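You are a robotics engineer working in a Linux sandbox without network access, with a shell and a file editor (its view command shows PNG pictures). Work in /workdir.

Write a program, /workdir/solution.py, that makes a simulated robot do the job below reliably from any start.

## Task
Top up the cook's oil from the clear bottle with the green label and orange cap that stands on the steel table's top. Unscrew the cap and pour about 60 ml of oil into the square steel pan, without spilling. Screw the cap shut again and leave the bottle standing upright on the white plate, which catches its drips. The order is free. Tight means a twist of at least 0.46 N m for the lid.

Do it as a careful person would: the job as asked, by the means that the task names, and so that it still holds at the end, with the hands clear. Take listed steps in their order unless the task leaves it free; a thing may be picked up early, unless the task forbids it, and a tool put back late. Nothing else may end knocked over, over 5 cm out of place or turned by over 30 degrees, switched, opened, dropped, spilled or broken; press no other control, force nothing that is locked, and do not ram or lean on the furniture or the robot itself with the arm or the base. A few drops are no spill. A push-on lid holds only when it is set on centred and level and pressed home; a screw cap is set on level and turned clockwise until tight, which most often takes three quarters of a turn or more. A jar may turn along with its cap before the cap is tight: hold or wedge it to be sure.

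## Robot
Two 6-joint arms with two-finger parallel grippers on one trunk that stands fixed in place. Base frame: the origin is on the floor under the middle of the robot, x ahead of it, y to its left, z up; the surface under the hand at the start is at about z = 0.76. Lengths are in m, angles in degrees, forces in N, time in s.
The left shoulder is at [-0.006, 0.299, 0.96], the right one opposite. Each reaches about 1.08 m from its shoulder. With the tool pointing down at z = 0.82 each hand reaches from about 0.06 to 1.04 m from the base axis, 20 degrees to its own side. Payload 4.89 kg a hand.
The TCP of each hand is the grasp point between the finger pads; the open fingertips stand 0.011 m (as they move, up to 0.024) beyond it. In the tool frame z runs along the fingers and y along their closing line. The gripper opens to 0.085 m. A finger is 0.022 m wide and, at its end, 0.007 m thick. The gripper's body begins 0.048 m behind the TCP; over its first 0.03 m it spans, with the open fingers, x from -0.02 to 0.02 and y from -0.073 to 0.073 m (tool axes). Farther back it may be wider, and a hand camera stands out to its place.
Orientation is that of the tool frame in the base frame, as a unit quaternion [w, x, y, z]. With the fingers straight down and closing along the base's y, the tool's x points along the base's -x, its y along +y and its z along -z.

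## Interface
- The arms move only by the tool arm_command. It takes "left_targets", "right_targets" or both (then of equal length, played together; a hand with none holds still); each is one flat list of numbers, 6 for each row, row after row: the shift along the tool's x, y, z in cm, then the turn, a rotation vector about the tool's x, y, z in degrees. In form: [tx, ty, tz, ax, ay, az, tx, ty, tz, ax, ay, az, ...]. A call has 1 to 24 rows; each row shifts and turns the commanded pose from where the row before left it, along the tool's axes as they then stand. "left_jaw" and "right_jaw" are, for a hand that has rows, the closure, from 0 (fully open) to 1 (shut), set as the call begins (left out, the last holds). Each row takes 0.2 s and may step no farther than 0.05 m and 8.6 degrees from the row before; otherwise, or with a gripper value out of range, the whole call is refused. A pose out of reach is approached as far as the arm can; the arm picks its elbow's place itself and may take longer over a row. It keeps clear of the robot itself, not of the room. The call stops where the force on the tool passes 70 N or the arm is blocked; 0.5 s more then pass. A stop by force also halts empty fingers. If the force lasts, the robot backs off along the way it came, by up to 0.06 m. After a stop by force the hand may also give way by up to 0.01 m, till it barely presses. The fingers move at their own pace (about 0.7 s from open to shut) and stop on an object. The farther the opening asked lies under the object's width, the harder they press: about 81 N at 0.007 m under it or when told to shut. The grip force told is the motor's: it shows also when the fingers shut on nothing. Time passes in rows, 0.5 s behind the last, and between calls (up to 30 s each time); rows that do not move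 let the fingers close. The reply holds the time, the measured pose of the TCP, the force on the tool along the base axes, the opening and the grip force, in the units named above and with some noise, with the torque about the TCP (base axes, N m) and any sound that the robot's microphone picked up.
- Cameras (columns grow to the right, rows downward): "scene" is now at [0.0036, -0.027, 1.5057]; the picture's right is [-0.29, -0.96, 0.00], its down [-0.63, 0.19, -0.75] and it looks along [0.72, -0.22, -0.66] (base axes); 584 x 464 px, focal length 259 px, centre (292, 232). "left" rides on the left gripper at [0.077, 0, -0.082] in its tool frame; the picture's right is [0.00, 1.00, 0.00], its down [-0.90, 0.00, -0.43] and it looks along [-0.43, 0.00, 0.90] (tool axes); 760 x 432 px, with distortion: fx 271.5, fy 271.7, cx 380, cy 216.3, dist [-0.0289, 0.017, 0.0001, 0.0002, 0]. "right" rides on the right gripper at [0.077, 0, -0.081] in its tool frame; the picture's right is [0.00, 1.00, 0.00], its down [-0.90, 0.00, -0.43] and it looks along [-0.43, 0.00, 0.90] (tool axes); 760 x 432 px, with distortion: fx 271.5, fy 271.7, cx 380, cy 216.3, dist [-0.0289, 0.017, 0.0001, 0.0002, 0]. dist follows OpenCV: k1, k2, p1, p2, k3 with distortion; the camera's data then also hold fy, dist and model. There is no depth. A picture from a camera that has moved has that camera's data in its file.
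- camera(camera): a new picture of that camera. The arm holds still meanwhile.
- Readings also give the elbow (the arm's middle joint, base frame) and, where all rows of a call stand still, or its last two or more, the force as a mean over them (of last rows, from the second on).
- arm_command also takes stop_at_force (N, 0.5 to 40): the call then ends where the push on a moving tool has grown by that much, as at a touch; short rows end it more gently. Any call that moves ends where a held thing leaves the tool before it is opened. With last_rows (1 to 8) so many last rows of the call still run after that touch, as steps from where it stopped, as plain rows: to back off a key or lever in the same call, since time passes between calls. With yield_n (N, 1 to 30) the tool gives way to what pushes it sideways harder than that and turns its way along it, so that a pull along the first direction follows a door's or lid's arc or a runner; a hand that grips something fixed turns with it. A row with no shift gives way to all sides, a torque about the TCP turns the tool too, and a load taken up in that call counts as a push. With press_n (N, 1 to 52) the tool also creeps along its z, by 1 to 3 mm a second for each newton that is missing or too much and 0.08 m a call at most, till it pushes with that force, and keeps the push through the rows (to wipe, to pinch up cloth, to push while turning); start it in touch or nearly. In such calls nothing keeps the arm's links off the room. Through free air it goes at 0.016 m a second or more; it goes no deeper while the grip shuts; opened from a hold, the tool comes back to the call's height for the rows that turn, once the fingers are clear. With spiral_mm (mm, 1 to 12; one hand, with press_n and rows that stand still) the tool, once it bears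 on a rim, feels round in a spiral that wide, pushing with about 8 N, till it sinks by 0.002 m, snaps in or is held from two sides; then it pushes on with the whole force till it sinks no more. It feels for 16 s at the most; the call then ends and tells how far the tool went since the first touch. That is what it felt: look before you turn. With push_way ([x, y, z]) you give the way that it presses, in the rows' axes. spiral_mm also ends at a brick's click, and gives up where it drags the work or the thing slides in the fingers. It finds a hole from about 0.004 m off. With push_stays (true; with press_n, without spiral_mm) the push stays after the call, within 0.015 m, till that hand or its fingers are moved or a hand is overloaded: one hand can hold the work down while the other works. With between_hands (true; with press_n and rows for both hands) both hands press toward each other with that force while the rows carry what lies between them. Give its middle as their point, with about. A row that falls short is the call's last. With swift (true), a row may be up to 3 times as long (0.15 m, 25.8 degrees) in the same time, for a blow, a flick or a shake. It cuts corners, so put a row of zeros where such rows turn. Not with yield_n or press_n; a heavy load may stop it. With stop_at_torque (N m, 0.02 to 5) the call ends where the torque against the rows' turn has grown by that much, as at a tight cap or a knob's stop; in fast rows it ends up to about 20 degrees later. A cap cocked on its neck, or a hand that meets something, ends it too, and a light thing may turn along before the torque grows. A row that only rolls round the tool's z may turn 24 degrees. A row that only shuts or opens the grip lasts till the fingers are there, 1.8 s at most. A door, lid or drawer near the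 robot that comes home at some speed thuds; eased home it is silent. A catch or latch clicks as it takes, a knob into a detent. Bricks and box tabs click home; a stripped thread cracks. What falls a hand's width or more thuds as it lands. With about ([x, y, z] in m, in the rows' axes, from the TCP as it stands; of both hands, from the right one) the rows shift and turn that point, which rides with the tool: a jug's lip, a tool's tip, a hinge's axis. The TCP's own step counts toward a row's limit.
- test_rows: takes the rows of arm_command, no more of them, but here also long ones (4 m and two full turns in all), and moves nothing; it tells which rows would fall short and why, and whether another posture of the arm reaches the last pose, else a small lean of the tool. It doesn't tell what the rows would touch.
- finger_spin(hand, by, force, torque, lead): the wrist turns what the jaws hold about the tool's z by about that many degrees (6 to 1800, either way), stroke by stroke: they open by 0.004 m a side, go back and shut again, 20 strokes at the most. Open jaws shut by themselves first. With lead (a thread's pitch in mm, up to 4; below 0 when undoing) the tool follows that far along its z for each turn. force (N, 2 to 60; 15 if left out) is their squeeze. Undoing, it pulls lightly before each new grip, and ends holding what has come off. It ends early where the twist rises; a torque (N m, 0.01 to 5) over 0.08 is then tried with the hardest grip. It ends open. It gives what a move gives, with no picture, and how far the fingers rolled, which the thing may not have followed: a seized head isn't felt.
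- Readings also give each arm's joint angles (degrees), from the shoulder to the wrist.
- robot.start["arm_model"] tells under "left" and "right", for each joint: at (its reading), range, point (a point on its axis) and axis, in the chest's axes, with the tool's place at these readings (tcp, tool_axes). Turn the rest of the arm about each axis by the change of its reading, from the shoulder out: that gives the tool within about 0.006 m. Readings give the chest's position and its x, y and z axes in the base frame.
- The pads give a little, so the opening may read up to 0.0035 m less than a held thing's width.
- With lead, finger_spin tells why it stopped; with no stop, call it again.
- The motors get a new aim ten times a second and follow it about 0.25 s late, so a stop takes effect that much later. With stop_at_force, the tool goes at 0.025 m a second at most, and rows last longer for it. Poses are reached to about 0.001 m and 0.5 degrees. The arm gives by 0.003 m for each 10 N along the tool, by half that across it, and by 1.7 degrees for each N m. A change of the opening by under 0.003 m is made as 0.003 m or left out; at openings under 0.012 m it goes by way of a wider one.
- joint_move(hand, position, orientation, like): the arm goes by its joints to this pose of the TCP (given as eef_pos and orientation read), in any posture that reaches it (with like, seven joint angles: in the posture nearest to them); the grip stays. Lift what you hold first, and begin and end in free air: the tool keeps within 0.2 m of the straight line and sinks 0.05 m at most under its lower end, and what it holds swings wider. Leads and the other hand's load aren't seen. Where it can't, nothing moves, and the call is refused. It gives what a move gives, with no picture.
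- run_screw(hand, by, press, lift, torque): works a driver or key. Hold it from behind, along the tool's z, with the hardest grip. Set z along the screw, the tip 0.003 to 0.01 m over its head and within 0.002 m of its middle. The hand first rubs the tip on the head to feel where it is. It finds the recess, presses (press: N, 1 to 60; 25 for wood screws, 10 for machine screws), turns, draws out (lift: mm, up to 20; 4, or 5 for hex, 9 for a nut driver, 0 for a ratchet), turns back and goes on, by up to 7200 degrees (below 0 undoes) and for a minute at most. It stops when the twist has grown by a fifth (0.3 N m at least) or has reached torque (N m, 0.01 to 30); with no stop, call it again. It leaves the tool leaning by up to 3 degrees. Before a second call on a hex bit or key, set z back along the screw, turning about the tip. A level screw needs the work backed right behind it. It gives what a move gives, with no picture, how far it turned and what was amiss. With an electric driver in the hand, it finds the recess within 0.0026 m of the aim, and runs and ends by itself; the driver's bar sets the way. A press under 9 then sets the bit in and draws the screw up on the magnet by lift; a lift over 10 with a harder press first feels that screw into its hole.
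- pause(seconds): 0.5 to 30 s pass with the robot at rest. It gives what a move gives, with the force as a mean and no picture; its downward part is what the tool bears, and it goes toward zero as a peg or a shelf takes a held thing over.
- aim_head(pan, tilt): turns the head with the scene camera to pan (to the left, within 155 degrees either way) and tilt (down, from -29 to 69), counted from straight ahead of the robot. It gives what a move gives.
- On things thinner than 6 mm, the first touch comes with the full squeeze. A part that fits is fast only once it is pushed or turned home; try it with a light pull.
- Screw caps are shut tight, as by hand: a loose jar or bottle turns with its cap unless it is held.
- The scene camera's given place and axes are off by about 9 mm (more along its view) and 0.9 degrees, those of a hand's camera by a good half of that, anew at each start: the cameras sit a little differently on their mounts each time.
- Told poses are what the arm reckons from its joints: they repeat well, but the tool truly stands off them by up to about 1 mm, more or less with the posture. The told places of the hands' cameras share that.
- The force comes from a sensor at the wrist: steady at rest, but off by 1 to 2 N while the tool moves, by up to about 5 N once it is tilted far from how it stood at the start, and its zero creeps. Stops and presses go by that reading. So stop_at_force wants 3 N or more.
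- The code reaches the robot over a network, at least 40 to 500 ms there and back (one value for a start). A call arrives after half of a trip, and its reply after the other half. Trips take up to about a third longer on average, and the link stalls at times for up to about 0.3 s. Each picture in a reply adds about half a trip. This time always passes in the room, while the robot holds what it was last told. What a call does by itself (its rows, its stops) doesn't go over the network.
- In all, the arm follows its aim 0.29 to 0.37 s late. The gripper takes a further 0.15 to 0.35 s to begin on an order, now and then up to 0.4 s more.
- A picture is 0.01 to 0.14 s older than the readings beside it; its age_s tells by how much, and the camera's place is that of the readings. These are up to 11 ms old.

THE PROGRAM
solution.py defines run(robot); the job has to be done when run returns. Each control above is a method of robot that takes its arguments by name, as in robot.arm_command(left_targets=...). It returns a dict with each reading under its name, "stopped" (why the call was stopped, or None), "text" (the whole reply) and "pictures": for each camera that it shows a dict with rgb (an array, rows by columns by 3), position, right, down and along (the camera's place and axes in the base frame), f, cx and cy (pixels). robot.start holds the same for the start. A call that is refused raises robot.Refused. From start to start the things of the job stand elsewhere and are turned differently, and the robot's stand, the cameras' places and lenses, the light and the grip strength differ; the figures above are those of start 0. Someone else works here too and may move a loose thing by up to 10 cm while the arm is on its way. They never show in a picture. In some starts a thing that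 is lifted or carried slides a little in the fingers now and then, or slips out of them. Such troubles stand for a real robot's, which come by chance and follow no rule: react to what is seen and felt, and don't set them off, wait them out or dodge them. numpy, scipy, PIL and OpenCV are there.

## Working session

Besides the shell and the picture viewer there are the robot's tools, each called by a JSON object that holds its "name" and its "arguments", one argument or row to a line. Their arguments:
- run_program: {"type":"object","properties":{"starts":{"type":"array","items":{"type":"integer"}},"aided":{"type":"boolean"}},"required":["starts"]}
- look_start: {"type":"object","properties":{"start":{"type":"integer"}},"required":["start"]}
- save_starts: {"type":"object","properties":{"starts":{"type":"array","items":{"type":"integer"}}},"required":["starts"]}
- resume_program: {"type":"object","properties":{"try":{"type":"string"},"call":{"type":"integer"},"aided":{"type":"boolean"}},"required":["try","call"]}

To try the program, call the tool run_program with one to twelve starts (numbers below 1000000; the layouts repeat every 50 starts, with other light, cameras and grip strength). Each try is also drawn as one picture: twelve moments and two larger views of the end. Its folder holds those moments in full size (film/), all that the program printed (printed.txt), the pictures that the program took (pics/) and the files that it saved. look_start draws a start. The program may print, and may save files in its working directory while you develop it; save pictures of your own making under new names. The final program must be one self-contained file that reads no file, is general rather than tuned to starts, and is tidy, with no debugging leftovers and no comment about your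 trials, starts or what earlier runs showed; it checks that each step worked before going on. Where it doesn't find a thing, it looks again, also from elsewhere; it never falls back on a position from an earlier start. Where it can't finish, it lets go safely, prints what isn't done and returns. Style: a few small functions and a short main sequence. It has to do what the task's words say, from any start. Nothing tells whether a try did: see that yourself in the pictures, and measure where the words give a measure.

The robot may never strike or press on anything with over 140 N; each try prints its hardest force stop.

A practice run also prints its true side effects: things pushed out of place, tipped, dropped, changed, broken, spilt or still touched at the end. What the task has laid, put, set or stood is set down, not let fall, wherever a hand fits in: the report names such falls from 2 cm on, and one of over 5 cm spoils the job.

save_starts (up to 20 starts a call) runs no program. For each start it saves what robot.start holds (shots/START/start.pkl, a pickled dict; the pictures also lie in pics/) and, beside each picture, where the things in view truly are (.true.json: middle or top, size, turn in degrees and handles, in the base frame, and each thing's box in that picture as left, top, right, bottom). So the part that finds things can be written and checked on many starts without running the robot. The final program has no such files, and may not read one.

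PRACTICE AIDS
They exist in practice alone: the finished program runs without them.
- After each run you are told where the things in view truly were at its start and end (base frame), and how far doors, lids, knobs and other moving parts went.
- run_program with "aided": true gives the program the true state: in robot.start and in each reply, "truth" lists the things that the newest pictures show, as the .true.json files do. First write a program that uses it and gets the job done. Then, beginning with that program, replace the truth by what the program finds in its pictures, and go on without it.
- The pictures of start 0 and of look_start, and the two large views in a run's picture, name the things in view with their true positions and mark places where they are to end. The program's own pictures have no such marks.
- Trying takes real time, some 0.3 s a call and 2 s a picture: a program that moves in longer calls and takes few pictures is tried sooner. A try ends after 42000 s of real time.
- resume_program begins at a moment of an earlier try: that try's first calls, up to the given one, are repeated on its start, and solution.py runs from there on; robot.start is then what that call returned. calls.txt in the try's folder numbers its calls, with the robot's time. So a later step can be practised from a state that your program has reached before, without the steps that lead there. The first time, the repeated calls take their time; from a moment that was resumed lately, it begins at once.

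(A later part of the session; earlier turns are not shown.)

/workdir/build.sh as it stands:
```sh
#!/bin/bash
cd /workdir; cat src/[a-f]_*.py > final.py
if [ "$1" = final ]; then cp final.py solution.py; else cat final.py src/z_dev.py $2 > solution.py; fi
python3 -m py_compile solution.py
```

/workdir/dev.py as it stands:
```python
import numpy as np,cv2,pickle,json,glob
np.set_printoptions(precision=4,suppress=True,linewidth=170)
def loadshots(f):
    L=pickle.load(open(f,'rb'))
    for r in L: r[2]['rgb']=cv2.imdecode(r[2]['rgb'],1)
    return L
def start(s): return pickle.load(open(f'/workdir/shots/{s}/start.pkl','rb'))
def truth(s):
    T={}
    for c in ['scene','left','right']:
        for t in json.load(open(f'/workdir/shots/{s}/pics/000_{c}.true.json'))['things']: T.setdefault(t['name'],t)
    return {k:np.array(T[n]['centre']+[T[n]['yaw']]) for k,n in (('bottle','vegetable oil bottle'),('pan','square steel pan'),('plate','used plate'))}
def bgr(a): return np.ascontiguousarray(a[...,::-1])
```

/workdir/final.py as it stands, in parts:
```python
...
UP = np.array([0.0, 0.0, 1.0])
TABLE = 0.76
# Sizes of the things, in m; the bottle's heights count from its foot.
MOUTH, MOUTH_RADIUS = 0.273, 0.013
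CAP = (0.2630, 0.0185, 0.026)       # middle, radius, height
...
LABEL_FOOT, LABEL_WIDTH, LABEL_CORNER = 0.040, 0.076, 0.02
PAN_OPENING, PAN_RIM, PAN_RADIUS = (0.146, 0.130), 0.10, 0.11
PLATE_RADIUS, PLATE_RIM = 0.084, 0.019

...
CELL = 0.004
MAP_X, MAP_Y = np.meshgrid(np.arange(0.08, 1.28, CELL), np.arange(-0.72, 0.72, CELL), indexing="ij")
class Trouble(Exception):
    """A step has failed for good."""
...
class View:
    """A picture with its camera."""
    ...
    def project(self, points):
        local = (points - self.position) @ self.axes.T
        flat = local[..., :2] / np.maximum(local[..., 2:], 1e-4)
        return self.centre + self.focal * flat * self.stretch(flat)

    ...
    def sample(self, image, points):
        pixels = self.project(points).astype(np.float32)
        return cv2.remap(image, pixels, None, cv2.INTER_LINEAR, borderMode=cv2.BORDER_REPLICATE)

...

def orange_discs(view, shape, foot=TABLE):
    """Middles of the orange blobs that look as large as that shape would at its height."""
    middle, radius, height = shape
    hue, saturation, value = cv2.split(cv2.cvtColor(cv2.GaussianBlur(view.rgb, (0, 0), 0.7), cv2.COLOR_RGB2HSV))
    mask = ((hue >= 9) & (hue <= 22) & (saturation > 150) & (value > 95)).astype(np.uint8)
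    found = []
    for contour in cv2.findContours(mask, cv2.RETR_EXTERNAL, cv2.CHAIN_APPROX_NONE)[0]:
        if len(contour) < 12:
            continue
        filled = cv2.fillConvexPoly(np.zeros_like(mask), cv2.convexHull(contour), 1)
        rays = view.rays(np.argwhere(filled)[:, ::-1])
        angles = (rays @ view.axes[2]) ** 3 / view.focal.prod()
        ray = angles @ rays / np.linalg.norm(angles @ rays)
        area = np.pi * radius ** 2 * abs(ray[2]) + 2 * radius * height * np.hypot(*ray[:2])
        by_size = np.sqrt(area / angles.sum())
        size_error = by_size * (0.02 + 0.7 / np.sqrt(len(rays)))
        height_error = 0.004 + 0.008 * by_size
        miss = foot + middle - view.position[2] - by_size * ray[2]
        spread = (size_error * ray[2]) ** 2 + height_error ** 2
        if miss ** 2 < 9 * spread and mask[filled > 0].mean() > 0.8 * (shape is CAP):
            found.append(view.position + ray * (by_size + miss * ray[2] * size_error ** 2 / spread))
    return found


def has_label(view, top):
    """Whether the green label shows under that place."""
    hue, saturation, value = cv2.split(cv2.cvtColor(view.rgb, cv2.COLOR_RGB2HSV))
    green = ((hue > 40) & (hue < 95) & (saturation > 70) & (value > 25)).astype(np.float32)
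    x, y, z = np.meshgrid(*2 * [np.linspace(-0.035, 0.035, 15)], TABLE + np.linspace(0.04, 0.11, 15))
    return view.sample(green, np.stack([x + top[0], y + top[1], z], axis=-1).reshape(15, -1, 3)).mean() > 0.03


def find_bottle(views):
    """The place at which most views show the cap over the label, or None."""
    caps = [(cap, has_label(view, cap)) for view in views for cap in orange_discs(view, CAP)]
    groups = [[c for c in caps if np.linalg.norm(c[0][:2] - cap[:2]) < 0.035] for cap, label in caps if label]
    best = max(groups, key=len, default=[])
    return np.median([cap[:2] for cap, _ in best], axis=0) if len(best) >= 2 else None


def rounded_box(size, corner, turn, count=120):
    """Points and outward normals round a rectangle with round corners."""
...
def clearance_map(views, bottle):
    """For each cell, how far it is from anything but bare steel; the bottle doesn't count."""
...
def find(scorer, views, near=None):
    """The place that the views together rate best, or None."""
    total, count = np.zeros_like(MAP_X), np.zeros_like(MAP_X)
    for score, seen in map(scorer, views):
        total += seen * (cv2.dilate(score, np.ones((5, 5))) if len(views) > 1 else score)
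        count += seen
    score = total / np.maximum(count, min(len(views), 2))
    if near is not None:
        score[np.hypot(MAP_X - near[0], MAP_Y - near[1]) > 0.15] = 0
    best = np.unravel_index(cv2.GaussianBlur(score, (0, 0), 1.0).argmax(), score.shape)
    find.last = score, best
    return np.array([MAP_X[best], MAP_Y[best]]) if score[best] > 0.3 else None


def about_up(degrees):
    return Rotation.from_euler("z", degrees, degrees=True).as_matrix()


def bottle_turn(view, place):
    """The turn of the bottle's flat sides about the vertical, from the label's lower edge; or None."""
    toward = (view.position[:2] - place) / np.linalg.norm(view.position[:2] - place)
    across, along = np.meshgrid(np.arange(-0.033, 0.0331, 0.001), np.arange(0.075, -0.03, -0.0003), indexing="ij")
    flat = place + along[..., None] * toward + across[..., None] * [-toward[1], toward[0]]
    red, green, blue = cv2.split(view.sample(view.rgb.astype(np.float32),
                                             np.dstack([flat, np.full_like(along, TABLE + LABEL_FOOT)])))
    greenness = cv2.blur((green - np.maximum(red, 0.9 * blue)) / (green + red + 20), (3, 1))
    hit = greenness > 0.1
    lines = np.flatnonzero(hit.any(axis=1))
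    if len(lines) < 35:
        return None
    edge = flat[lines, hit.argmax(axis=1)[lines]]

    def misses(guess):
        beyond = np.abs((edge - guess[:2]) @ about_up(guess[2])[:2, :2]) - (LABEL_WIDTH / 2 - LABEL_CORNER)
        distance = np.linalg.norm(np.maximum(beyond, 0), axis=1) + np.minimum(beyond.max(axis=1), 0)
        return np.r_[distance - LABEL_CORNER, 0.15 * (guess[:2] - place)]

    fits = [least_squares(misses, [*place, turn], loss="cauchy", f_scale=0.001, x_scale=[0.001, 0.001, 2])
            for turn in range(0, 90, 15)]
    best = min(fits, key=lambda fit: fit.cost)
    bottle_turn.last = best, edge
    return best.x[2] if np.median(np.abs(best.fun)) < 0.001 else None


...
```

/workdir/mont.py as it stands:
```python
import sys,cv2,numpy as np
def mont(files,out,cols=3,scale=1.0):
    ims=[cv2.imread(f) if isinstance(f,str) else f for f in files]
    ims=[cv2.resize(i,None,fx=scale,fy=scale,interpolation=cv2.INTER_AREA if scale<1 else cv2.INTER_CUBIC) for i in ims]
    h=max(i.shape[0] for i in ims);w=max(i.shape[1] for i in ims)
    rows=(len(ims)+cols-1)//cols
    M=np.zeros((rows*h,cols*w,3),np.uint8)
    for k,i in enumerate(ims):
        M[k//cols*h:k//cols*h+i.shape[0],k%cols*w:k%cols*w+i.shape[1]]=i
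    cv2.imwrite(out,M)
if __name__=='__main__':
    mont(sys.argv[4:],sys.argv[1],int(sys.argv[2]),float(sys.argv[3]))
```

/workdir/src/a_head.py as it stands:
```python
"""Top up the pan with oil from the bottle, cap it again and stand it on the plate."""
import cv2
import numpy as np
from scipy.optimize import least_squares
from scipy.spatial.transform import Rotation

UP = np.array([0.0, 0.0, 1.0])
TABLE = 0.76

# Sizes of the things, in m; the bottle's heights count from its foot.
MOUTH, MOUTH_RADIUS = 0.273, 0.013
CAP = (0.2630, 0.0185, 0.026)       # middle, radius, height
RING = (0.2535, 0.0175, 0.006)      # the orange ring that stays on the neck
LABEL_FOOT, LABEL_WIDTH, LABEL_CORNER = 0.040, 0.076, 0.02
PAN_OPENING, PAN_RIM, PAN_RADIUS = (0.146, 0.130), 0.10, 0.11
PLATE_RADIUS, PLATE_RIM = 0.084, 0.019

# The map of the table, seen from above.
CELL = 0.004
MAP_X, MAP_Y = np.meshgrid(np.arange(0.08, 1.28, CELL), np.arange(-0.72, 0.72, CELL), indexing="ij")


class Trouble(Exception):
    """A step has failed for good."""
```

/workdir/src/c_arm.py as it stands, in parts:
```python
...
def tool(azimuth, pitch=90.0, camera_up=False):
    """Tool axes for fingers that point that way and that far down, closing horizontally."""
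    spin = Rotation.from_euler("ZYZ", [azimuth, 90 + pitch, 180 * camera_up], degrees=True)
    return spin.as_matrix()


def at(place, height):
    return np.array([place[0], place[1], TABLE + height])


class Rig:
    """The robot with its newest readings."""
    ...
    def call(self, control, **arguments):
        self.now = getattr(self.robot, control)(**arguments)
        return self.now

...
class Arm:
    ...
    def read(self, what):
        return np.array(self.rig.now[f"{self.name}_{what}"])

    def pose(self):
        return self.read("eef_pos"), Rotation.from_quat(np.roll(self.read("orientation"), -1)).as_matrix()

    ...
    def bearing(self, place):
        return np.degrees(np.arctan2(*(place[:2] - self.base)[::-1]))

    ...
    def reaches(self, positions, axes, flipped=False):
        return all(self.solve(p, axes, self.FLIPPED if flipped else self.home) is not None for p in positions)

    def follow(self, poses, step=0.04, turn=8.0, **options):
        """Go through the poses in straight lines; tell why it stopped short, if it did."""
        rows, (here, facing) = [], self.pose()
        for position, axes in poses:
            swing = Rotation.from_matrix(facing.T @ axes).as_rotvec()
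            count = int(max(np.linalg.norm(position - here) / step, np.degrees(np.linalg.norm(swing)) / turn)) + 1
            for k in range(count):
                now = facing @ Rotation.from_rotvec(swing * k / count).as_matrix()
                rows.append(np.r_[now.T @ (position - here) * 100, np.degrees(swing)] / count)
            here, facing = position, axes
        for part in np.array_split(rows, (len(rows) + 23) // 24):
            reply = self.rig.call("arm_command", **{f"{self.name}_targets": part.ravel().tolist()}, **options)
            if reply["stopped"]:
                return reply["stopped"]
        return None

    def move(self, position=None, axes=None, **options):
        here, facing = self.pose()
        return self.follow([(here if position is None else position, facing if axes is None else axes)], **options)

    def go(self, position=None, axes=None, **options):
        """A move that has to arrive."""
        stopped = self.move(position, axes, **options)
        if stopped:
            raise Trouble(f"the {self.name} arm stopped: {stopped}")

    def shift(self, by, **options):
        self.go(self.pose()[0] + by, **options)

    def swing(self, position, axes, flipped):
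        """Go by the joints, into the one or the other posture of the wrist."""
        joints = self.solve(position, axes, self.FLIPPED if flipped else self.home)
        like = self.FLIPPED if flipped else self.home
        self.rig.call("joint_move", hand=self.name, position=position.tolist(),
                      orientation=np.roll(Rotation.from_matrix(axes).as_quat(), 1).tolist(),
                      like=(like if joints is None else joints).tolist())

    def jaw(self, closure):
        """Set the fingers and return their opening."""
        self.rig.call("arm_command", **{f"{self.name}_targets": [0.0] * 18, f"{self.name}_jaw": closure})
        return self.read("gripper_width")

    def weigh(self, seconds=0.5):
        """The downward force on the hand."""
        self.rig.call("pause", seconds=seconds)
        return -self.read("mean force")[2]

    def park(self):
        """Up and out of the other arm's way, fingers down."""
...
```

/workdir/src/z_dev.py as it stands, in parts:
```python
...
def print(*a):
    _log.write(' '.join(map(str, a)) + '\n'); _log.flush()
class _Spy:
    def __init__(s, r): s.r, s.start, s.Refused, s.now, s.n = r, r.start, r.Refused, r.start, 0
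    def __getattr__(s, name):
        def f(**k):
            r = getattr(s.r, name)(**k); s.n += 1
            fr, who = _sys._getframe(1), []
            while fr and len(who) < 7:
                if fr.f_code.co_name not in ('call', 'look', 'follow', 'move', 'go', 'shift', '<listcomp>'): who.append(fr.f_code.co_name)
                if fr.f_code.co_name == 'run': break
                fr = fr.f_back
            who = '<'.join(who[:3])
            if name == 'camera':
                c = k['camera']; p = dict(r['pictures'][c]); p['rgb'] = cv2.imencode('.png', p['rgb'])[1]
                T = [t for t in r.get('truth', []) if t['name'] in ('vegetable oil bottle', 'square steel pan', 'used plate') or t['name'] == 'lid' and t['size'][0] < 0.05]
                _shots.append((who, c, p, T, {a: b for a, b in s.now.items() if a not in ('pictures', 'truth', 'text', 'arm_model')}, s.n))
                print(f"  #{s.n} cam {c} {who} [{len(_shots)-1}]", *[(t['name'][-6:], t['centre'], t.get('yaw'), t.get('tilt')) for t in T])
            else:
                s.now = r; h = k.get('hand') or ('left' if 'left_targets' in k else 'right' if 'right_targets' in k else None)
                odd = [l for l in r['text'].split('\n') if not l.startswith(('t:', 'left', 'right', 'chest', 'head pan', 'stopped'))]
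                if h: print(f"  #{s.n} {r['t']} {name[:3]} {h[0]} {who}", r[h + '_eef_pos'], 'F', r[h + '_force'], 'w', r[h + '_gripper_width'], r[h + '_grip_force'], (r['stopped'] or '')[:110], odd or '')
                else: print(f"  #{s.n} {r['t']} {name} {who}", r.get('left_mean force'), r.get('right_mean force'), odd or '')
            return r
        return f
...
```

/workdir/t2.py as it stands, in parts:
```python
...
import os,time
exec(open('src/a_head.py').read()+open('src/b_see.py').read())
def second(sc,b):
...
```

View /workdir/v/m.png

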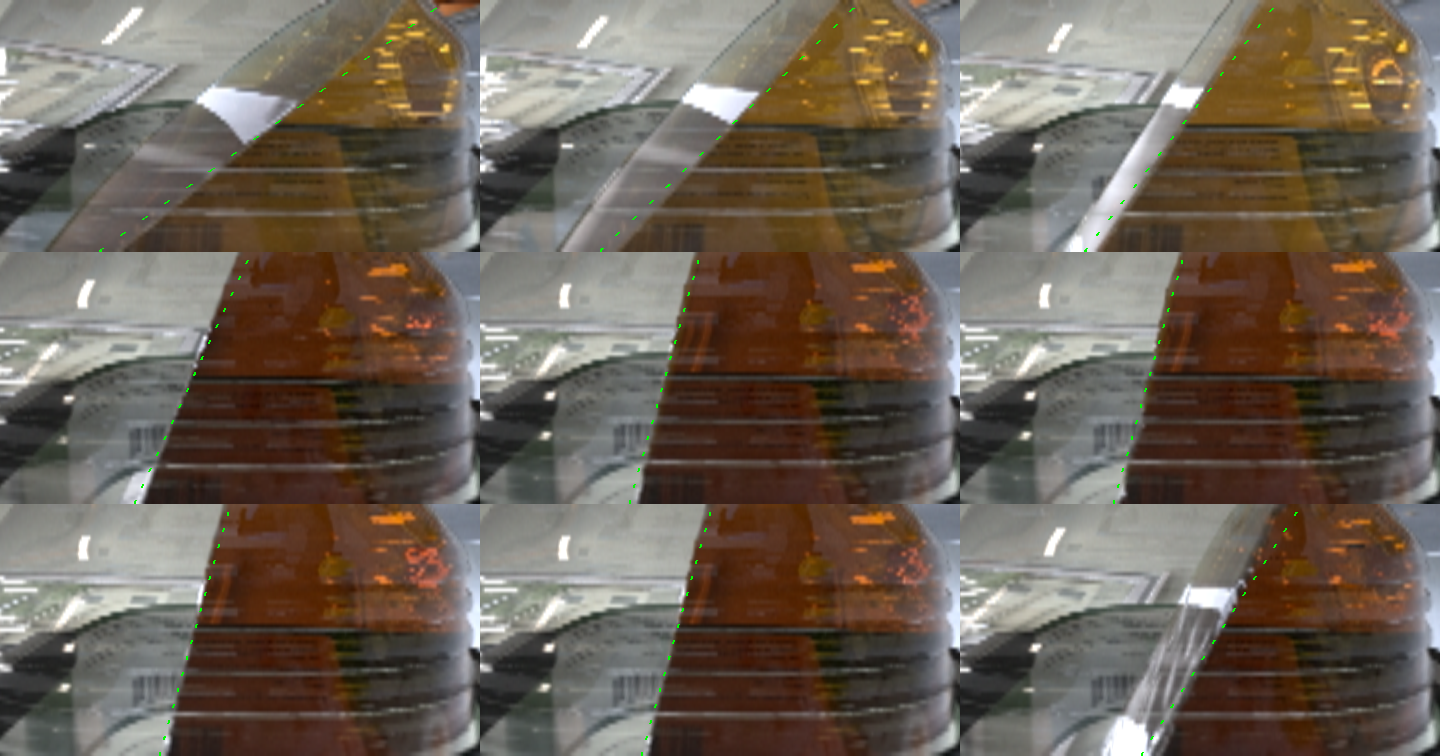

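```bash
cd /workdir; mkdir -p old; cp -r src old/src_v1
python3 - <<'E'
import re
p='src/b_see.py'; s=open(p).read()
a=s.index('def orange_discs'); b=s.index('def has_label')
s=s[:a]+'''def find_caps(view, foot=TABLE):
    """Middles of the orange blobs that look as large as the cap would at its height."""
    hue, saturation, value = cv2.split(cv2.cvtColor(cv2.GaussianBlur(view.rgb, (0, 0), 0.7), cv2.COLOR_RGB2HSV))
    orange = (hue >= 9) & (hue <= 22) & (saturation > 150) & (value > 95)
    glare = (hue >= 7) & (hue <= 24) & (saturation > 45) & (value > 190)
    found = []
    for contour in cv2.findContours(orange.astype(np.uint8), cv2.RETR_EXTERNAL, cv2.CHAIN_APPROX_NONE)[0]:
        if len(contour) < 12:
            continue
        filled = cv2.fillConvexPoly(np.zeros_like(hue), cv2.convexHull(contour), 1) > 0
        rays = view.rays(np.argwhere(filled)[:, ::-1])
        angles = (rays @ view.axes[2]) ** 3 / view.focal.prod()
        ray = angles @ rays / np.linalg.norm(angles @ rays)
        area = np.pi * CAP_RADIUS ** 2 * abs(ray[2]) + 2 * CAP_RADIUS * CAP_HEIGHT * np.hypot(*ray[:2])
        by_size = np.sqrt(area / angles.sum())
        size_error = by_size * (0.03 + 0.7 / np.sqrt(len(rays)))
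        height_error = 0.004 + 0.008 * by_size
        miss = foot + CAP_MIDDLE - view.position[2] - by_size * ray[2]
        spread = (size_error * ray[2]) ** 2 + height_error ** 2
        if miss ** 2 < 12 * spread and (orange | glare)[filled].mean() > 0.8:
            found.append(view.position + ray * (by_size + miss * ray[2] * size_error ** 2 / spread))
    return found


def find_ring(view, near):
    """The place of the orange ring on the open neck, or None."""
    x, y = np.meshgrid(*2 * [np.arange(-160, 161) * 0.0003], indexing="ij")
    points = np.dstack([near[0] + x, near[1] + y, np.full_like(x, TABLE + RING_HEIGHT)])
    red, green, blue = cv2.split(view.sample(view.rgb.astype(np.float32), points))
    orange = np.clip(np.minimum(red - green, 2 * (green - blue)) / 50, 0, 1)
    off = np.hypot(x, y)[80:-80, 80:-80] - RING_RADIUS
    wanted = (np.abs(off) < 0.0015) / np.sum(np.abs(off) < 0.0015)
    unwanted = (np.abs(off - 0.004) < 0.0015) / np.sum(np.abs(off - 0.004) < 0.0015)
    score = cv2.matchTemplate(orange, (wanted - unwanted).astype(np.float32), cv2.TM_CCORR)
    best = np.unravel_index(score.argmax(), score.shape)
    print("ring", score.max())
    return points[80 + best[0], 80 + best[1], :2] if score.max() > 0.2 else None


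'''+s[b:]
s=s.replace('orange_discs(view, CAP)','find_caps(view)')
s=s.replace('    find.last = score, best\n','').replace('    bottle_turn.last = best, edge\n','')
open(p,'w').write(s)

p='src/a_head.py'; s=open(p).read()
a=s.index('MOUTH, MOUTH_RADIUS'); b=s.index('PAN_OPENING')
s=s[:a]+'''MOUTH, MOUTH_RADIUS = 0.273, 0.011
CAP_MIDDLE, CAP_RADIUS, CAP_HEIGHT = 0.263, 0.018, 0.026
RING_HEIGHT, RING_RADIUS = 0.2535, 0.0165       # the orange ring that stays on the neck
LABEL_FOOT, LABEL_WIDTH, LABEL_CORNER = 0.052, 0.076, 0.02
PROFILE = ([0, 0.008, 0.02, 0.19, 0.2, 0.24, 0.25, 0.273],              # heights
           [0.028, 0.036, 0.038, 0.038, 0.0355, 0.016, 0.013, 0.012])   # and half widths
'''+s[b:]
s=s.replace('PLATE_RADIUS, PLATE_RIM = 0.084, 0.019','PLATE_RADIUS, PLATE_RIM, PLATE_FLOOR = 0.084, 0.019, 0.009')
open(p,'w').write(s)

p='src/c_arm.py'; s=open(p).read()
s=s.replace('''                return reply["stopped"]
        return None
''','''                return reply["stopped"]
        return "it fell short" if np.linalg.norm(self.pose()[0] - here) > 0.008 else None
''')
s=s.replace('''    def shift(self, by''','''    def travel(self, poses, **options):
        stopped = self.follow(poses, **options)
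        if stopped:
            raise Trouble(f"the {self.name} arm stopped: {stopped}")

    def shift(self, by''')
open(p,'w').write(s)
E
cat > src/d_job.py <<'E'


# ---------------------------------------------------------------- planning

CAP_HOLD = 0.268            # where the fingers meet the cap
BODY_HOLD = 0.125           # and the body
BODY_CLOSURE = 0.24
POUR_HEIGHT = 0.19          # of the hand that pours


class Scene:
    """Where the things are and where the table is free."""

    def __init__(self, rig):
        self.rig = rig
        self.survey([View(picture) for picture in rig.now["pictures"].values()])

    def survey(self, views):
        for x, y, pitch in ((0.42, 0.2, 75), (0.5, 0.2, 58), (0.3, 0.3, 90), (0.65, 0.35, 70)):
            for arm in (self.rig.left, self.rig.right):
                arm.go(np.array([x, y * arm.side, TABLE + 0.51]), tool(0, pitch))
                views.append(arm.look())
            if len(views) > 5:
                self.bottle, self.pan, self.plate = find_bottle(views), find(pan_score, views), find(plate_score, views)
                if not any(thing is None for thing in (self.bottle, self.pan, self.plate)):
                    self.clearance = clearance_map(views, self.bottle)
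                    return
        raise Trouble("the bottle, the pan and the plate were not all found")

    def survey_anew(self):
        self.rig.left.park()
        self.rig.right.park()
        self.survey([self.rig.look("scene"), self.rig.left.look(), self.rig.right.look()])

    def room(self, places):
        """The free radius round these places."""
        rows, columns = np.moveaxis(np.round((places - [MAP_X[0, 0], MAP_Y[0, 0]]) / CELL).astype(int), -1, 0)
        return self.clearance[np.clip(rows, 0, MAP_X.shape[0] - 1), np.clip(columns, 0, MAP_X.shape[1] - 1)]

    def route(self, arm, start, goal):
        """A corner on the best way for the bottle, and how high to carry it."""
        corners = np.dstack([MAP_X, MAP_Y])[::5, ::5].reshape(-1, 1, 2)
        reach = max(np.linalg.norm(start - arm.base), np.linalg.norm(goal - arm.base), 0.7)
        corners = corners[np.linalg.norm(corners[:, 0] - arm.base, axis=1) < reach]
        share = np.linspace(0, 1, 25)[:, None]
        ways = np.concatenate([start + share * (corners - start), corners + share * (goal - corners)], axis=1)
        steps = np.linalg.norm(np.gradient(ways, axis=1), axis=2)
        from_pan = np.linalg.norm(ways - self.pan, axis=2) - PAN_RADIUS
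        room = np.where(np.linalg.norm(ways - self.plate, axis=2) < 0.12, 0.06, self.room(ways))
        cost = steps * (1 + 100 * np.maximum(0.08 - room, 0) + 1000 * np.maximum(0.075 - from_pan, 0))
        best = cost.sum(axis=1).argmin()
        lift = 0.13 if from_pan[best].min() < 0.06 else 0.08 if room[best].min() < 0.05 else 0.04
        return corners[best, 0], lift


def choose_work_spot(scene, holder, capper):
    """A free place between pan and plate that both hands reach, and the holder's heading there."""
    places = np.dstack([MAP_X, MAP_Y])[::4, ::4].reshape(-1, 2)
    from_middle = np.linalg.norm(places - (scene.pan + scene.plate) / 2, axis=1)
    room = np.minimum.reduce([scene.room(places), np.linalg.norm(places - scene.plate, axis=1) - PLATE_RADIUS,
                              np.linalg.norm(places - scene.pan, axis=1) - PAN_RADIUS - 0.03])
    fit = (room > 0.06) & (from_middle < 0.35) & (np.linalg.norm(places - capper.base, axis=1) < 0.78)
    cost = from_middle - 4 * np.minimum(room, 0.11)
    for spot in places[fit][np.argsort(cost[fit])]:
        if not capper.reaches([at(spot, CAP_HOLD + 0.12)], tool(capper.bearing(spot))):
            continue
        for heading in -holder.side * np.array([45, 60, 30, 75]):
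            axes = tool(heading, 0, True)
            back = at(spot, BODY_HOLD) - 0.14 * axes[:, 2]
            if holder.reaches([at(spot, BODY_HOLD), back, back + 0.3 * UP], axes, flipped=True):
                return spot, heading
    raise Trouble("there is no free place that both hands reach")


# ---------------------------------------------------------------- carrying the bottle by its cap

def cap_grasp(arm, place, pitch):
    axes = tool(arm.bearing(place), pitch)
    return at(place, CAP_HOLD) - 0.013 * axes[2, 2] ** 2 * axes[:, 2], axes


def choose_carrier(rig, start, goal):
    """The arm that reaches the cap at both places with the steepest hand, and that pitch."""
    arms = sorted((rig.left, rig.right), key=lambda arm: max(np.linalg.norm(p - arm.base) for p in (start, goal)))
    for pitch in (90, 70, 55, 40, 30, 20):
        for arm in arms:
            grasps = [cap_grasp(arm, place, pitch) for place in (start, goal)]
            if all(arm.reaches([tip, tip + 0.08 * UP, tip - 0.1 * axes[:, 2]], axes) for tip, axes in grasps):
                return arm, pitch
    raise Trouble("the bottle is out of reach")


def cap_near(view, place):
    caps = [cap[:2] for cap in find_caps(view) if np.linalg.norm(cap[:2] - place) < 0.15]
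    return min(caps, key=lambda cap: np.linalg.norm(cap - place), default=None)


def sight_cap(arm, place, pitch):
    """The cap's place, or None. A steep hand looks from two sides, so that the camera's offset drops out."""
    tip, axes = cap_grasp(arm, place, pitch)
    seen = []
    for rolls in ((0,), (-90,), (0, 90)) if pitch > 60 else ((0,),):
        arm.travel([(tip - 0.075 * axes[:, 2], axes @ about_up(roll)) for roll in rolls])
        seen.append(cap_near(arm.look(), place))
        if seen[-1] is None or np.linalg.norm(seen[-1] - place) > 0.025:
            break
    arm.go(axes=axes)
    print("sight", *seen)
    return np.mean(seen[1:], axis=0) if len(seen) == 3 and seen[-1] is not None and np.ptp(seen, axis=0).max() < 0.025 else seen[-1]


def grip_cap(arm, scene, pitch):
    """Look at the cap from near and close the hand on it; tell whether that worked."""
    tip, axes = cap_grasp(arm, scene.bottle, pitch)
    arm.go(tip - 0.1 * axes[:, 2] + 0.08 * (np.cos(np.radians(pitch)) * -axes[:, 2] + UP * (pitch < 60)), axes)
    for look in (lambda: cap_near(arm.look(), scene.bottle), lambda: sight_cap(arm, scene.bottle, pitch)):
        seen = look()
        if seen is None:
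            arm.shift(-0.05 * axes[:, 2])
            scene.survey_anew()
            return False
        moved, scene.bottle = np.linalg.norm(seen - scene.bottle), seen
        if moved > 0.02:
            return False
    tip, axes = cap_grasp(arm, scene.bottle, pitch)
    arm.go(tip - 0.05 * axes[:, 2], axes, step=0.02)
    if not arm.move(tip, step=0.005, stop_at_force=5) and 0.031 < arm.jaw(1.0) < 0.041:
        return True
    arm.jaw(0.0)
    arm.shift(-0.08 * axes[:, 2])
    return False


def take_by_cap(rig, scene, goal):
    """Close a hand on the cap; return that arm and its pitch."""
    for _ in range(6):
        arm, pitch = choose_carrier(rig, scene.bottle, goal)
        (rig.left if arm is rig.right else rig.right).park()
        if grip_cap(arm, scene, pitch):
            return arm, pitch
    raise Trouble("the cap could not be grasped")


def set_down(arm, height):
    """Lower the bottle till it is borne, as it should be with the hand at that height."""
    x, y, _ = arm.pose()[0]
    stopped = arm.move(np.array([x, y, height - 0.015]), step=0.003, stop_at_force=4)
    print("set down", arm.pose()[0][2] - height, stopped)
    if not stopped:
        raise Trouble("nothing bears the bottle")


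def carry(rig, scene, goal, floor=0.0):
    arm, pitch = take_by_cap(rig, scene, goal)
    corner, lift = scene.route(arm, scene.bottle, goal)
    arm.shift(lift * UP, step=0.015)
    print("weight", arm.weigh(), "lift", lift, arm.name, pitch)
    arm.look()
    grasps = [cap_grasp(arm, place, pitch) for place in (corner, goal)]
    arm.travel([(tip + lift * UP, axes) for tip, axes in grasps], step=0.02, turn=4)
    arm.look()
    set_down(arm, grasps[1][0][2] + floor)
    arm.jaw(0.0)
    arm.shift(-0.08 * grasps[1][1][:, 2], step=0.02)
    arm.look()
    scene.bottle = goal


# ---------------------------------------------------------------- the cap

def hold_bottle(scene, holder, capper, heading):
    """The capper turns the bottle's flat sides to the holder, which then takes the body."""
    axes = tool(heading, 0, True)
    back = at(scene.bottle, BODY_HOLD) - 0.14 * axes[:, 2]
    capper.park()
    holder.park()
    holder.swing(back + 0.3 * UP, axes, flipped=True)
    holder.go(back, step=0.025)
    if not any(grip_cap(capper, scene, 90) for _ in range(3)):
        raise Trouble("the cap could not be grasped")
    tip = capper.pose()[0]
    holder.go(at(scene.bottle, BODY_HOLD) - 0.14 * axes[:, 2], axes)
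    for _ in range(4):
        turn = bottle_turn(holder.look(), scene.bottle)
        print("turn", turn, heading)
        if turn is None:
            raise Trouble("the label was not seen")
        off = (heading - turn + 45) % 90 - 45
        if abs(off) < 2.5:
            break
        capper.go(tip, about_up(off) @ capper.pose()[1], turn=4)
    holder.go(at(scene.bottle, BODY_HOLD) - 0.07 * axes[:, 2], axes, step=0.02)
    holder.look()
    holder.go(at(scene.bottle, BODY_HOLD), axes, step=0.005, stop_at_force=8)
    print("body width", holder.jaw(BODY_CLOSURE), holder.read("grip_force"))


def sight_ring(capper, seat):
    """Where the neck's ring shows from a little over and beside the cap's seat."""
    tip, axes = seat
    capper.go(tip + 0.05 * UP - 0.025 * axes[:, 0], axes, step=0.02)
    return find_ring(capper.look(), tip[:2])


def unscrew(capper):
    for _ in range(3):
        reply = capper.rig.call("finger_spin", hand=capper.name, by=-720, force=40, torque=1.5, lead=-3)
        print("unscrew", reply["stopped"], reply["fingers rolled"])
        if "come off" in (reply["stopped"] or ""):
            seat = capper.pose()
            capper.shift(0.05 * UP, step=0.01)
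            return seat, sight_ring(capper, seat)
    raise Trouble("the cap did not come off")


def screw_on(capper, seat, ring):
    tip, axes = seat
    capper.go(tip + 0.07 * UP, tool(capper.bearing(tip)))
    capper.go(tip + 0.07 * UP, axes)
    now = sight_ring(capper, seat)
    print("ring", ring, now)
    tip = tip + np.r_[now - ring, 0]
    capper.travel([(tip + 0.04 * UP, axes), (tip + 0.015 * UP, axes)], step=0.02)
    print("seat", capper.move(tip - 0.012 * UP, step=0.002, stop_at_force=4), capper.pose()[0] - tip)
    reply = capper.rig.call("finger_spin", hand=capper.name, by=900, force=30, torque=0.7, lead=3)
    print("screw", reply["stopped"], reply["fingers rolled"], capper.pose()[0] - tip)
    capper.jaw(0.0)
    capper.shift(0.07 * UP)
    capper.look()
E
cat > src/e_pour.py <<'E'


# ---------------------------------------------------------------- pouring

def oil_level(view, tip, axes):
    """How high the oil stands over the hand in the leaning bottle, from its edge on the near wall."""
    height, across = np.meshgrid(np.arange(0.142, 0.205, 0.001), np.arange(-0.024, 0.024, 0.0001), indexing="ij")
    half = np.interp(height, *PROFILE)
    wall = np.dstack([height - BODY_HOLD, across, -half * (1 - (across / half) ** 4) ** 0.25]) @ axes.T
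    red, _, blue = cv2.split(view.sample(view.rgb.astype(np.float32), tip + wall))
    amber = np.clip((red - blue) / (red + blue + 10), 0, 1)
    levels = np.arange(-0.02, 0.04, 0.0001)
    count, total = (np.convolve(np.histogram(wall[..., 2], levels, weights=w)[0], np.ones(12), "same")
                    for w in (None, amber))
    mean = total / np.maximum(count, 1)
    step = np.where(np.minimum(np.roll(count, 6), np.roll(count, -6)) > 200, np.roll(mean, 6) - np.roll(mean, -6), 0)
    return levels[step.argmax()]


def oil_volume(level, axes):
    """The ml that the bottle holds under that level."""
    height, y, z = np.meshgrid(np.arange(0.001, MOUTH, 0.002), *2 * [np.arange(-0.039, 0.04, 0.002)], indexing="ij")
    inside = y ** 4 + z ** 4 < np.interp(height, *PROFILE) ** 4
    depth = level - np.column_stack([height[inside] - BODY_HOLD, y[inside], z[inside]]) @ axes[2]
    return np.clip(depth / 0.002 + 0.5, 0, 1).sum() * 0.008


def lip(tilt):
    """How far ahead of the hand and over it the bottle's lip is."""
    return (complex(MOUTH_RADIUS, MOUTH - BODY_HOLD) * np.exp(-1j * np.radians(tilt))).real, \
           (complex(MOUTH_RADIUS, MOUTH - BODY_HOLD) * np.exp(-1j * np.radians(tilt))).imag


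def pour_pose(holder, pan, heading, tilt):
    """The hand's pose with the bottle leaning that far toward the pan."""
    level = tool(heading, 0, True)
    toward = holder.side * level[:, 1]
    axes = Rotation.from_rotvec(np.radians(tilt) * np.cross(UP, toward)).as_matrix() @ level
    return at(pan, POUR_HEIGHT) - (lip(tilt)[0] + 0.012 if tilt else 0.2) * toward, axes


def meter(holder, pose):
    def gauge():
        level = oil_level(holder.look(), *holder.pose())
        volume = oil_volume(level, holder.pose()[1])
        print(f"gauge tilt {np.degrees(np.arccos(holder.pose()[1][2, 0])):.2f} level {level * 1000:.1f} lip {lip(tilt)[1] * 1000:.1f} ml {volume:.0f}")
        return level, volume

    tilt = 50
    holder.travel([pose(45), pose(tilt)], step=0.01, turn=4)
    while True:
        holder.weigh()
        level, full = gauge()
        if lip(tilt)[1] - level < 0.007:
            break
        tilt += min(8, (lip(tilt)[1] - level - 0.005) / 0.0026)
        holder.go(*pose(tilt), turn=3)
    safe, poured, felt, flow = tilt, 0, 0, 0
    while poured + 1.0 * flow < 60 and felt < 0.6 and tilt < safe + 12:
        if flow < 3:
            tilt += 0.8
            holder.go(*pose(tilt))
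        first = holder.weigh()
        loss = first - holder.weigh()
        felt += loss * (loss > 0.03)
        flow = loss / 0.009 / 1.05
        poured = full - gauge()[1]
        print(f"flow {flow:.1f} felt {felt / 0.009:.0f} poured {poured:.0f}")
    holder.go(*pose(safe - 8))
    for tilt in (safe - 8, safe - 16, safe):
        holder.go(*pose(tilt), turn=3)
        holder.weigh(1.0)
        poured = full - gauge()[1]
    print("POURED", poured)
    holder.travel([pose(45), pose(0)], step=0.01, turn=4)


def pour(scene, holder, capper):
    spot, level = holder.pose()
    eye = scene.pan + 0.17 * (capper.base - scene.pan) / np.linalg.norm(capper.base - scene.pan)
    capper.go(axes=tool(capper.bearing(eye)))
    capper.go(at(eye, 0.42), tool(capper.bearing(eye), 70))
    pan = find(pan_score, [capper.look()], scene.pan)
    scene.pan = pan
    pan = dev_pan(pan, spot, holder)
    for heading in -holder.side * np.array([30, 20, 45, 10, 60, 0]):
        if all(holder.reaches([p], a, True) for p, a in (pour_pose(holder, pan, heading, t) for t in (0, 85))):
            break
    print("pan", pan, heading)
    holder.look()
    upright = pour_pose(holder, pan, heading, 0)
    holder.shift((POUR_HEIGHT - BODY_HOLD) * UP, step=0.015)
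    corner = at(scene.route(holder, spot[:2], upright[0][:2])[0], POUR_HEIGHT)
    holder.travel([(corner, level), upright], step=0.02, turn=4)
    holder.look()
    meter(holder, lambda tilt: pour_pose(holder, pan, heading, tilt))
    holder.look()
    holder.travel([(corner, level), (at(spot, POUR_HEIGHT), level)], step=0.02, turn=4)
    set_down(holder, spot[2])
    holder.look()
    holder.jaw(0.0)
    holder.go(spot, level)
    holder.jaw(BODY_CLOSURE)
    holder.look()
E
cat > src/f_main.py <<'E'


# ---------------------------------------------------------------- the job

def run(robot):
    rig = Rig(robot)
    scene = Scene(rig)
    holder, capper = (rig.right, rig.left) if scene.plate[1] < scene.pan[1] else (rig.left, rig.right)
    spot, heading = choose_work_spot(scene, holder, capper)
    print("scene", scene.bottle, scene.pan, scene.plate, spot, heading)
    carry(rig, scene, spot)
    hold_bottle(scene, holder, capper, heading)
    seat, ring = unscrew(capper)
    pour(scene, holder, capper)
    screw_on(capper, seat, ring)
    holder.jaw(0.0)
    holder.shift(-0.14 * holder.pose()[1][:, 2], step=0.02)
    capper.park()
    holder.park()
    views = []
    for arm in (holder, capper):
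        arm.go(np.array([scene.plate[0] - 0.2, 0.25 * arm.side, TABLE + 0.5]), tool(0, 80))
        views.append(arm.look())
    scene.plate = find(plate_score, views, scene.plate)
    print("plate", scene.plate)
    carry(rig, scene, scene.plate, PLATE_FLOOR)
    rig.left.park()
    rig.right.park()
E
python3 - <<'E'
p='/workdir/src/z_dev.py'; s=open(p).read()
s=s.replace("class _Spy:","def dev_pan(pan, spot, holder): return pan\nclass _Spy:")
s=s.replace("""odd = [l for l in r['text'].split('\\n') if not l.startswith(('t:', 'left', 'right', 'chest', 'head pan', 'stopped'))]""",
"""odd = [l for l in r['text'].split('\\n') if not l.startswith(('t:', 'left_', 'right_', 'chest', 'head pan', 'stopped'))]""")
s=s.replace("""('call', 'look', 'follow', 'move', 'go', 'shift', '<listcomp>')""","""('call', 'look', 'follow', 'move', 'go', 'shift', 'travel', '<listcomp>', '<lambda>', '<genexpr>')""")
s=s.replace("""            return r
        return f""","""            for t in r.get('truth', []):
                if t['name'] in ('square steel pan', 'used plate'):
                    o = s.seen.setdefault(t['name'], t['centre'])
                    if np.linalg.norm(np.subtract(o, t['centre'])) > 0.004: print('  MOVED', t['name'], o, t['centre']); s.seen[t['name']] = t['centre']
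            return r
        return f""").replace("r.Refused, r.start, 0","r.Refused, r.start, 0; s.seen = {}")
open(p,'w').write(s)
E
./build.sh; cat > t7.py <<'E'
from dev import *
exec(open('final.py').read())
for s in (0,13,5):
    L=loadshots(f'runs/009_start{s}/shots.pkl')
    for i,x in enumerate(L):
        v=View(x[2]); b=np.array([t for t in x[3] if 'bottle' in t['name']][0]['centre'])
        if 'cap' in x[0]: print(s,i,[np.round((c-b)*1000,1) for c in find_caps(v) if np.linalg.norm(c[:2]-b[:2])<0.1])
        if s==5 and i in (11,27): print(i,(find_ring(v,b[:2])-b[:2])*1000)
        if s==5 and i in (8,9,10): print(bottle_turn(v,b[:2]),x[3][0]['yaw']+90)
E
python3 t7.py; python3 t2.py 2>&1 | tail -14
```

```text
0 4 [array([ 49. ,   0.5, 122.2]), array([ -3.9,  -1.2, 125.8])]
0 5 [array([ 43.3, -17.3, 122. ]), array([ -3.8,  -1.4, 125.9])]
0 6 []
0 7 [array([ -2.1,   4.2, 121.3])]
13 4 [array([  5.7,   1.3, 128.4])]
13 5 [array([  5.4,   1.4, 128.5])]
13 6 []
13 7 [array([  0.9,   5.8, 124.9])]
5 4 [array([  6.3,  -0.7, 124.3]), array([-61.3,  37.6, 123.1])]
5 5 [array([  6.4,  -0.7, 124.3])]
5 6 [array([ -1.1,  -7.2, 125.3])]
5 7 [array([ -0.8,   7.6, 125.7])]
59.53224064894746 60.0
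49.14335082981042 46.0
45.262934507645916 43.0
ring 0.46305025
11 [-4.8  4.5]
ring 0.48053437
27 [-4.2  5.4]
5 31 [array([ -1. ,  -0.5, 124.6])]
5 32 [array([ -1.1,  -0.8, 124.7])]
Traceback (most recent call last):
  File "/workdir/t2.py", line 13, in <module>
    b=find_bottle(V); caps=[c for v in V for c in orange_discs(v,CAP)]
                                                  ^^^^^^^^^^^^
NameError: name 'orange_discs' is not defined
```

```bash
cd /workdir; python3 -c "
from dev import *
from mont import mont
exec(open('final.py').read())
ims=[]
for s,i in ((0,4),(0,6),(13,6),(5,4),(13,4)):
    L=loadshots(f'runs/009_start{s}/shots.pkl')
    v=View(L[i][2]); b=[t for t in L[i][3] if 'bottle' in t['name']][0]['centre']
    p=v.project(np.array([b[0],b[1],1.03])).astype(int)
    im=cv2.copyMakeBorder(bgr(v.rgb),100,100,100,100,0)[p[1]+40:p[1]+160,p[0]+40:p[0]+160]
    h,sa,va=cv2.split(cv2.cvtColor(cv2.GaussianBlur(im,(0,0),0.7),cv2.COLOR_BGR2HSV))
    o=(h>=9)&(h<=22)&(sa>150)&(va>95); g=(h>=7)&(h<=24)&(sa>45)&(va>190)
    m=np.dstack([o*0,g*255,o*255]).astype(np.uint8)
    ims.append(np.vstack([im,m]))
mont(ims,'v/m.png',5,2.0)
"
```

```text
(no output)
```

View /workdir/v/m.png

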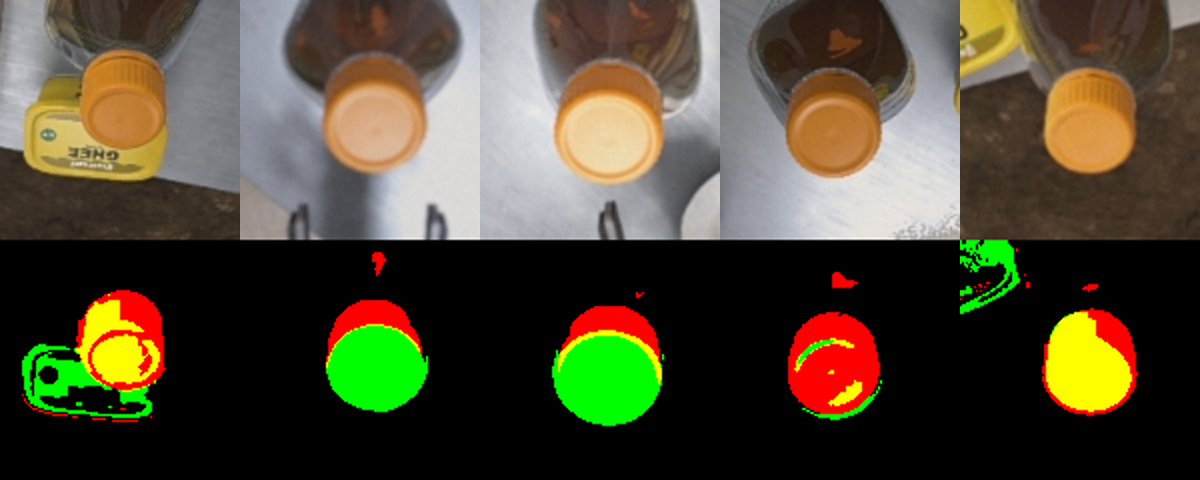

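```bash
cd /workdir; python3 - <<'E'
p='src/b_see.py'; s=open(p).read()
a=s.index('def find_caps'); b=s.index('def find_ring')
s=s[:a]+'''def cap_middle(view, blob):
    """Where a cap that fills that blob would be, by its size and its known height; or None."""
    rays = view.rays(np.argwhere(blob)[:, ::-1])
    angles = (rays @ view.axes[2]) ** 3 / view.focal.prod()
    ray = angles @ rays / np.linalg.norm(angles @ rays)
    area = np.pi * CAP_RADIUS ** 2 * abs(ray[2]) + 2 * CAP_RADIUS * CAP_HEIGHT * np.hypot(*ray[:2])
    by_size = np.sqrt(area / angles.sum())
    size_error = by_size * (0.025 + 0.5 / np.sqrt(len(rays)))
    miss = TABLE + CAP_MIDDLE - view.position[2] - by_size * ray[2]
    spread = (size_error * ray[2]) ** 2 + (0.004 + 0.008 * by_size) ** 2
    if miss ** 2 > 9 * spread:
        return None
    return view.position + ray * (by_size + miss * ray[2] * size_error ** 2 / spread)


def find_caps(view):
    """Places of the orange blobs that have the cap's outline, the likeliest first."""
    hue, saturation, value = cv2.split(cv2.cvtColor(cv2.GaussianBlur(view.rgb, (0, 0), 0.7), cv2.COLOR_RGB2HSV))
    orange = (hue >= 9) & (hue <= 22) & (saturation > 150) & (value > 95)
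    glare = (hue >= 7) & (hue <= 22) & (saturation > 55) & (value > 190)
    circle = CAP_RADIUS * rounded_box((2, 2), 1, 0, 24)[0]
    rims = np.vstack([np.column_stack([circle, np.full(24, z)]) for z in (-CAP_HEIGHT / 2, CAP_HEIGHT / 2)])
    found = []
    for mask in (orange, orange | glare):
        count, labels, stats, _ = cv2.connectedComponentsWithStats(
            cv2.morphologyEx(mask.astype(np.uint8), cv2.MORPH_OPEN, np.ones((3, 3))))
        for blob in (labels == k for k in range(1, count) if 30 < stats[k, cv2.CC_STAT_AREA] < 15000):
            middle = cap_middle(view, blob) if orange[blob].mean() > 0.1 else None
            if middle is not None:
                outline = cv2.convexHull(np.round(view.project(middle + rims) * 16).astype(np.int32))
                ideal = cv2.fillConvexPoly(np.zeros_like(hue), outline, 1, shift=4) > 0
                found.append(((ideal & blob).sum() / (ideal | blob).sum(), middle[:2]))
    return [place for overlap, place in sorted(found, key=lambda f: -f[0]) if overlap > 0.7 and not (log.append(overlap))]


'''+s[b:]
s=s.replace('''    caps = [(cap, has_label(view, cap)) for view in views for cap in find_caps(view)]
    groups = [[c for c in caps if np.linalg.norm(c[0][:2] - cap[:2]) < 0.035] for cap, label in caps if label]
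    best = max(groups, key=len, default=[])
    return np.median([cap[:2] for cap, _ in best], axis=0) if len(best) >= 2 else None''','''    caps = [(cap, view) for view in views for cap in find_caps(view)]
    groups = [{view: other for other, view in caps[::-1] if np.linalg.norm(other - cap) < 0.035}
              for cap, seen_in in caps if has_label(seen_in, cap)]
    best = max(groups, key=len, default={})
    return np.median(list(best.values()), axis=0) if len(best) >= 2 else None''')
open(p,'w').write(s)
p='src/d_job.py'; s=open(p).read()
s=s.replace('''    caps = [cap[:2] for cap in find_caps(view) if np.linalg.norm(cap[:2] - place) < 0.15]
    return min(caps, key=lambda cap: np.linalg.norm(cap - place), default=None)''','''    return next((cap for cap in find_caps(view) if np.linalg.norm(cap - place) < 0.15), None)''')
open(p,'w').write(s)
E
./build.sh; cat > t7.py <<'E'
from dev import *
exec(open('final.py').read())
for s in (0,13,5):
    L=loadshots(f'runs/009_start{s}/shots.pkl')
    for i,x in enumerate(L):
        v=View(x[2]); b=np.array([t for t in x[3] if 'bottle' in t['name']][0]['centre']); log=[]
        if 'cap' in x[0]: print(s,i,[np.round((c-b[:2])*1000,1) for c in find_caps(v)],np.round(log,2))
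for s in [0,1,3,5,8,10,13,15,18,23,25,29]:
    T=truth(s); V=[View(p) for p in start(s)['pictures'].values()]+[View(x[2]) for x in loadshots(f'data/survey_{s}.pkl')]
    out=[]
    for v in V:
        log=[]; C=find_caps(v); good=[o for c,o in zip(C,log) if np.linalg.norm(c-T['bottle'][:2])<0.04]
        out.append(f"{max(good,default=0):.2f}/{max([o for o in log if o not in good],default=0):.2f}")
    b=find_bottle(V); print(s,None if b is None else np.round((b-T['bottle'][:2])*1000),*out)
E
python3 t7.py
```

```text
0 4 [array([-3. , -1.3]), array([-2.7, -0.9])] [0.93 0.91]
0 5 [array([-2.8, -1.1]), array([-2.6, -0.9])] [0.92 0.92]
0 6 [array([-0.3, -7. ])] [0.84]
0 7 [array([-1.3,  5. ]), array([-1.3,  5. ])] [0.85 0.85]
13 4 [array([5.9, 1.1]), array([6.1, 1.1])] [0.95 0.95]
13 5 [array([5.2, 1.3]), array([5.7, 1.3])] [0.95 0.94]
13 6 [array([-2.2, -6. ])] [0.94]
13 7 [array([0.2, 5. ]), array([1.4, 6.5])] [0.94 0.92]
5 4 [array([ 7. , -0.1]), array([7.4, 0.1])] [0.92 0.88]
5 5 [array([ 7. , -0.1]), array([7.5, 0.2])] [0.93 0.89]
5 6 [array([-0.8, -7.3]), array([-0.9, -7.6])] [0.93 0.93]
5 7 [array([-1.1,  8. ]), array([-0.6,  7.8])] [0.94 0.94]
5 31 [array([-0.4, -0.5]), array([-0.5, -1. ])] [0.92 0.9 ]
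5 32 [array([-0.6, -1.1]), array([-0.6, -1.1])] [0.92 0.92]
0 [-3. -1.] 0.80/0.00 0.92/0.00 0.00/0.00 0.00/0.00 0.93/0.00 0.84/0.00 0.92/0.00
1 [10. -1.] 0.78/0.00 0.00/0.00 0.00/0.00 0.00/0.00 0.00/0.00 0.82/0.00 0.90/0.00
3 [ 6. -9.] 0.80/0.00 0.00/0.00 0.89/0.00 0.90/0.00 0.00/0.00 0.93/0.00 0.88/0.00
5 [ 2. -3.] 0.79/0.00 0.92/0.00 0.89/0.00 0.88/0.00 0.90/0.00 0.00/0.00 0.00/0.00
8 [ 1. -8.] 0.79/0.00 0.00/0.00 0.88/0.00 0.00/0.00 0.00/0.00 0.00/0.00 0.00/0.00
10 [-7. -6.] 0.81/0.00 0.00/0.00 0.00/0.00 0.00/0.00 0.00/0.00 0.86/0.00 0.91/0.00
13 [ 9. -1.] 0.78/0.00 0.00/0.00 0.00/0.00 0.92/0.00 0.00/0.00 0.93/0.00 0.94/0.00
15 [ 1. -4.] 0.78/0.00 0.91/0.00 0.00/0.00 0.00/0.00 0.93/0.00 0.92/0.00 0.92/0.00
18 [-0.  1.] 0.76/0.00 0.94/0.00 0.83/0.00 0.82/0.00 0.95/0.00 0.00/0.00 0.00/0.00
23 [11.  8.] 0.71/0.00 0.86/0.00 0.00/0.00 0.00/0.00 0.00/0.00 0.87/0.00 0.90/0.00
25 [5. 9.] 0.00/0.00 0.00/0.00 0.00/0.00 0.00/0.00 0.00/0.00 0.84/0.00 0.93/0.00
29 [9. 3.] 0.74/0.00 0.90/0.00 0.88/0.00 0.00/0.00 0.82/0.00 0.90/0.00 0.84/0.00
```

```bash
cd /workdir; sed -i 's/ if overlap > 0.7 and not (log.append(overlap))\]/ if overlap > 0.66]/' src/b_see.py; echo 'def dev_pan(pan, spot, holder): return spot[:2]' > x_table.py; ./build.sh dev x_table.py; tail -2 solution.py
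```

```text
        _pk.dump(_shots, open('shots.pkl', 'wb'))
def dev_pan(pan, spot, holder): return spot[:2]
```

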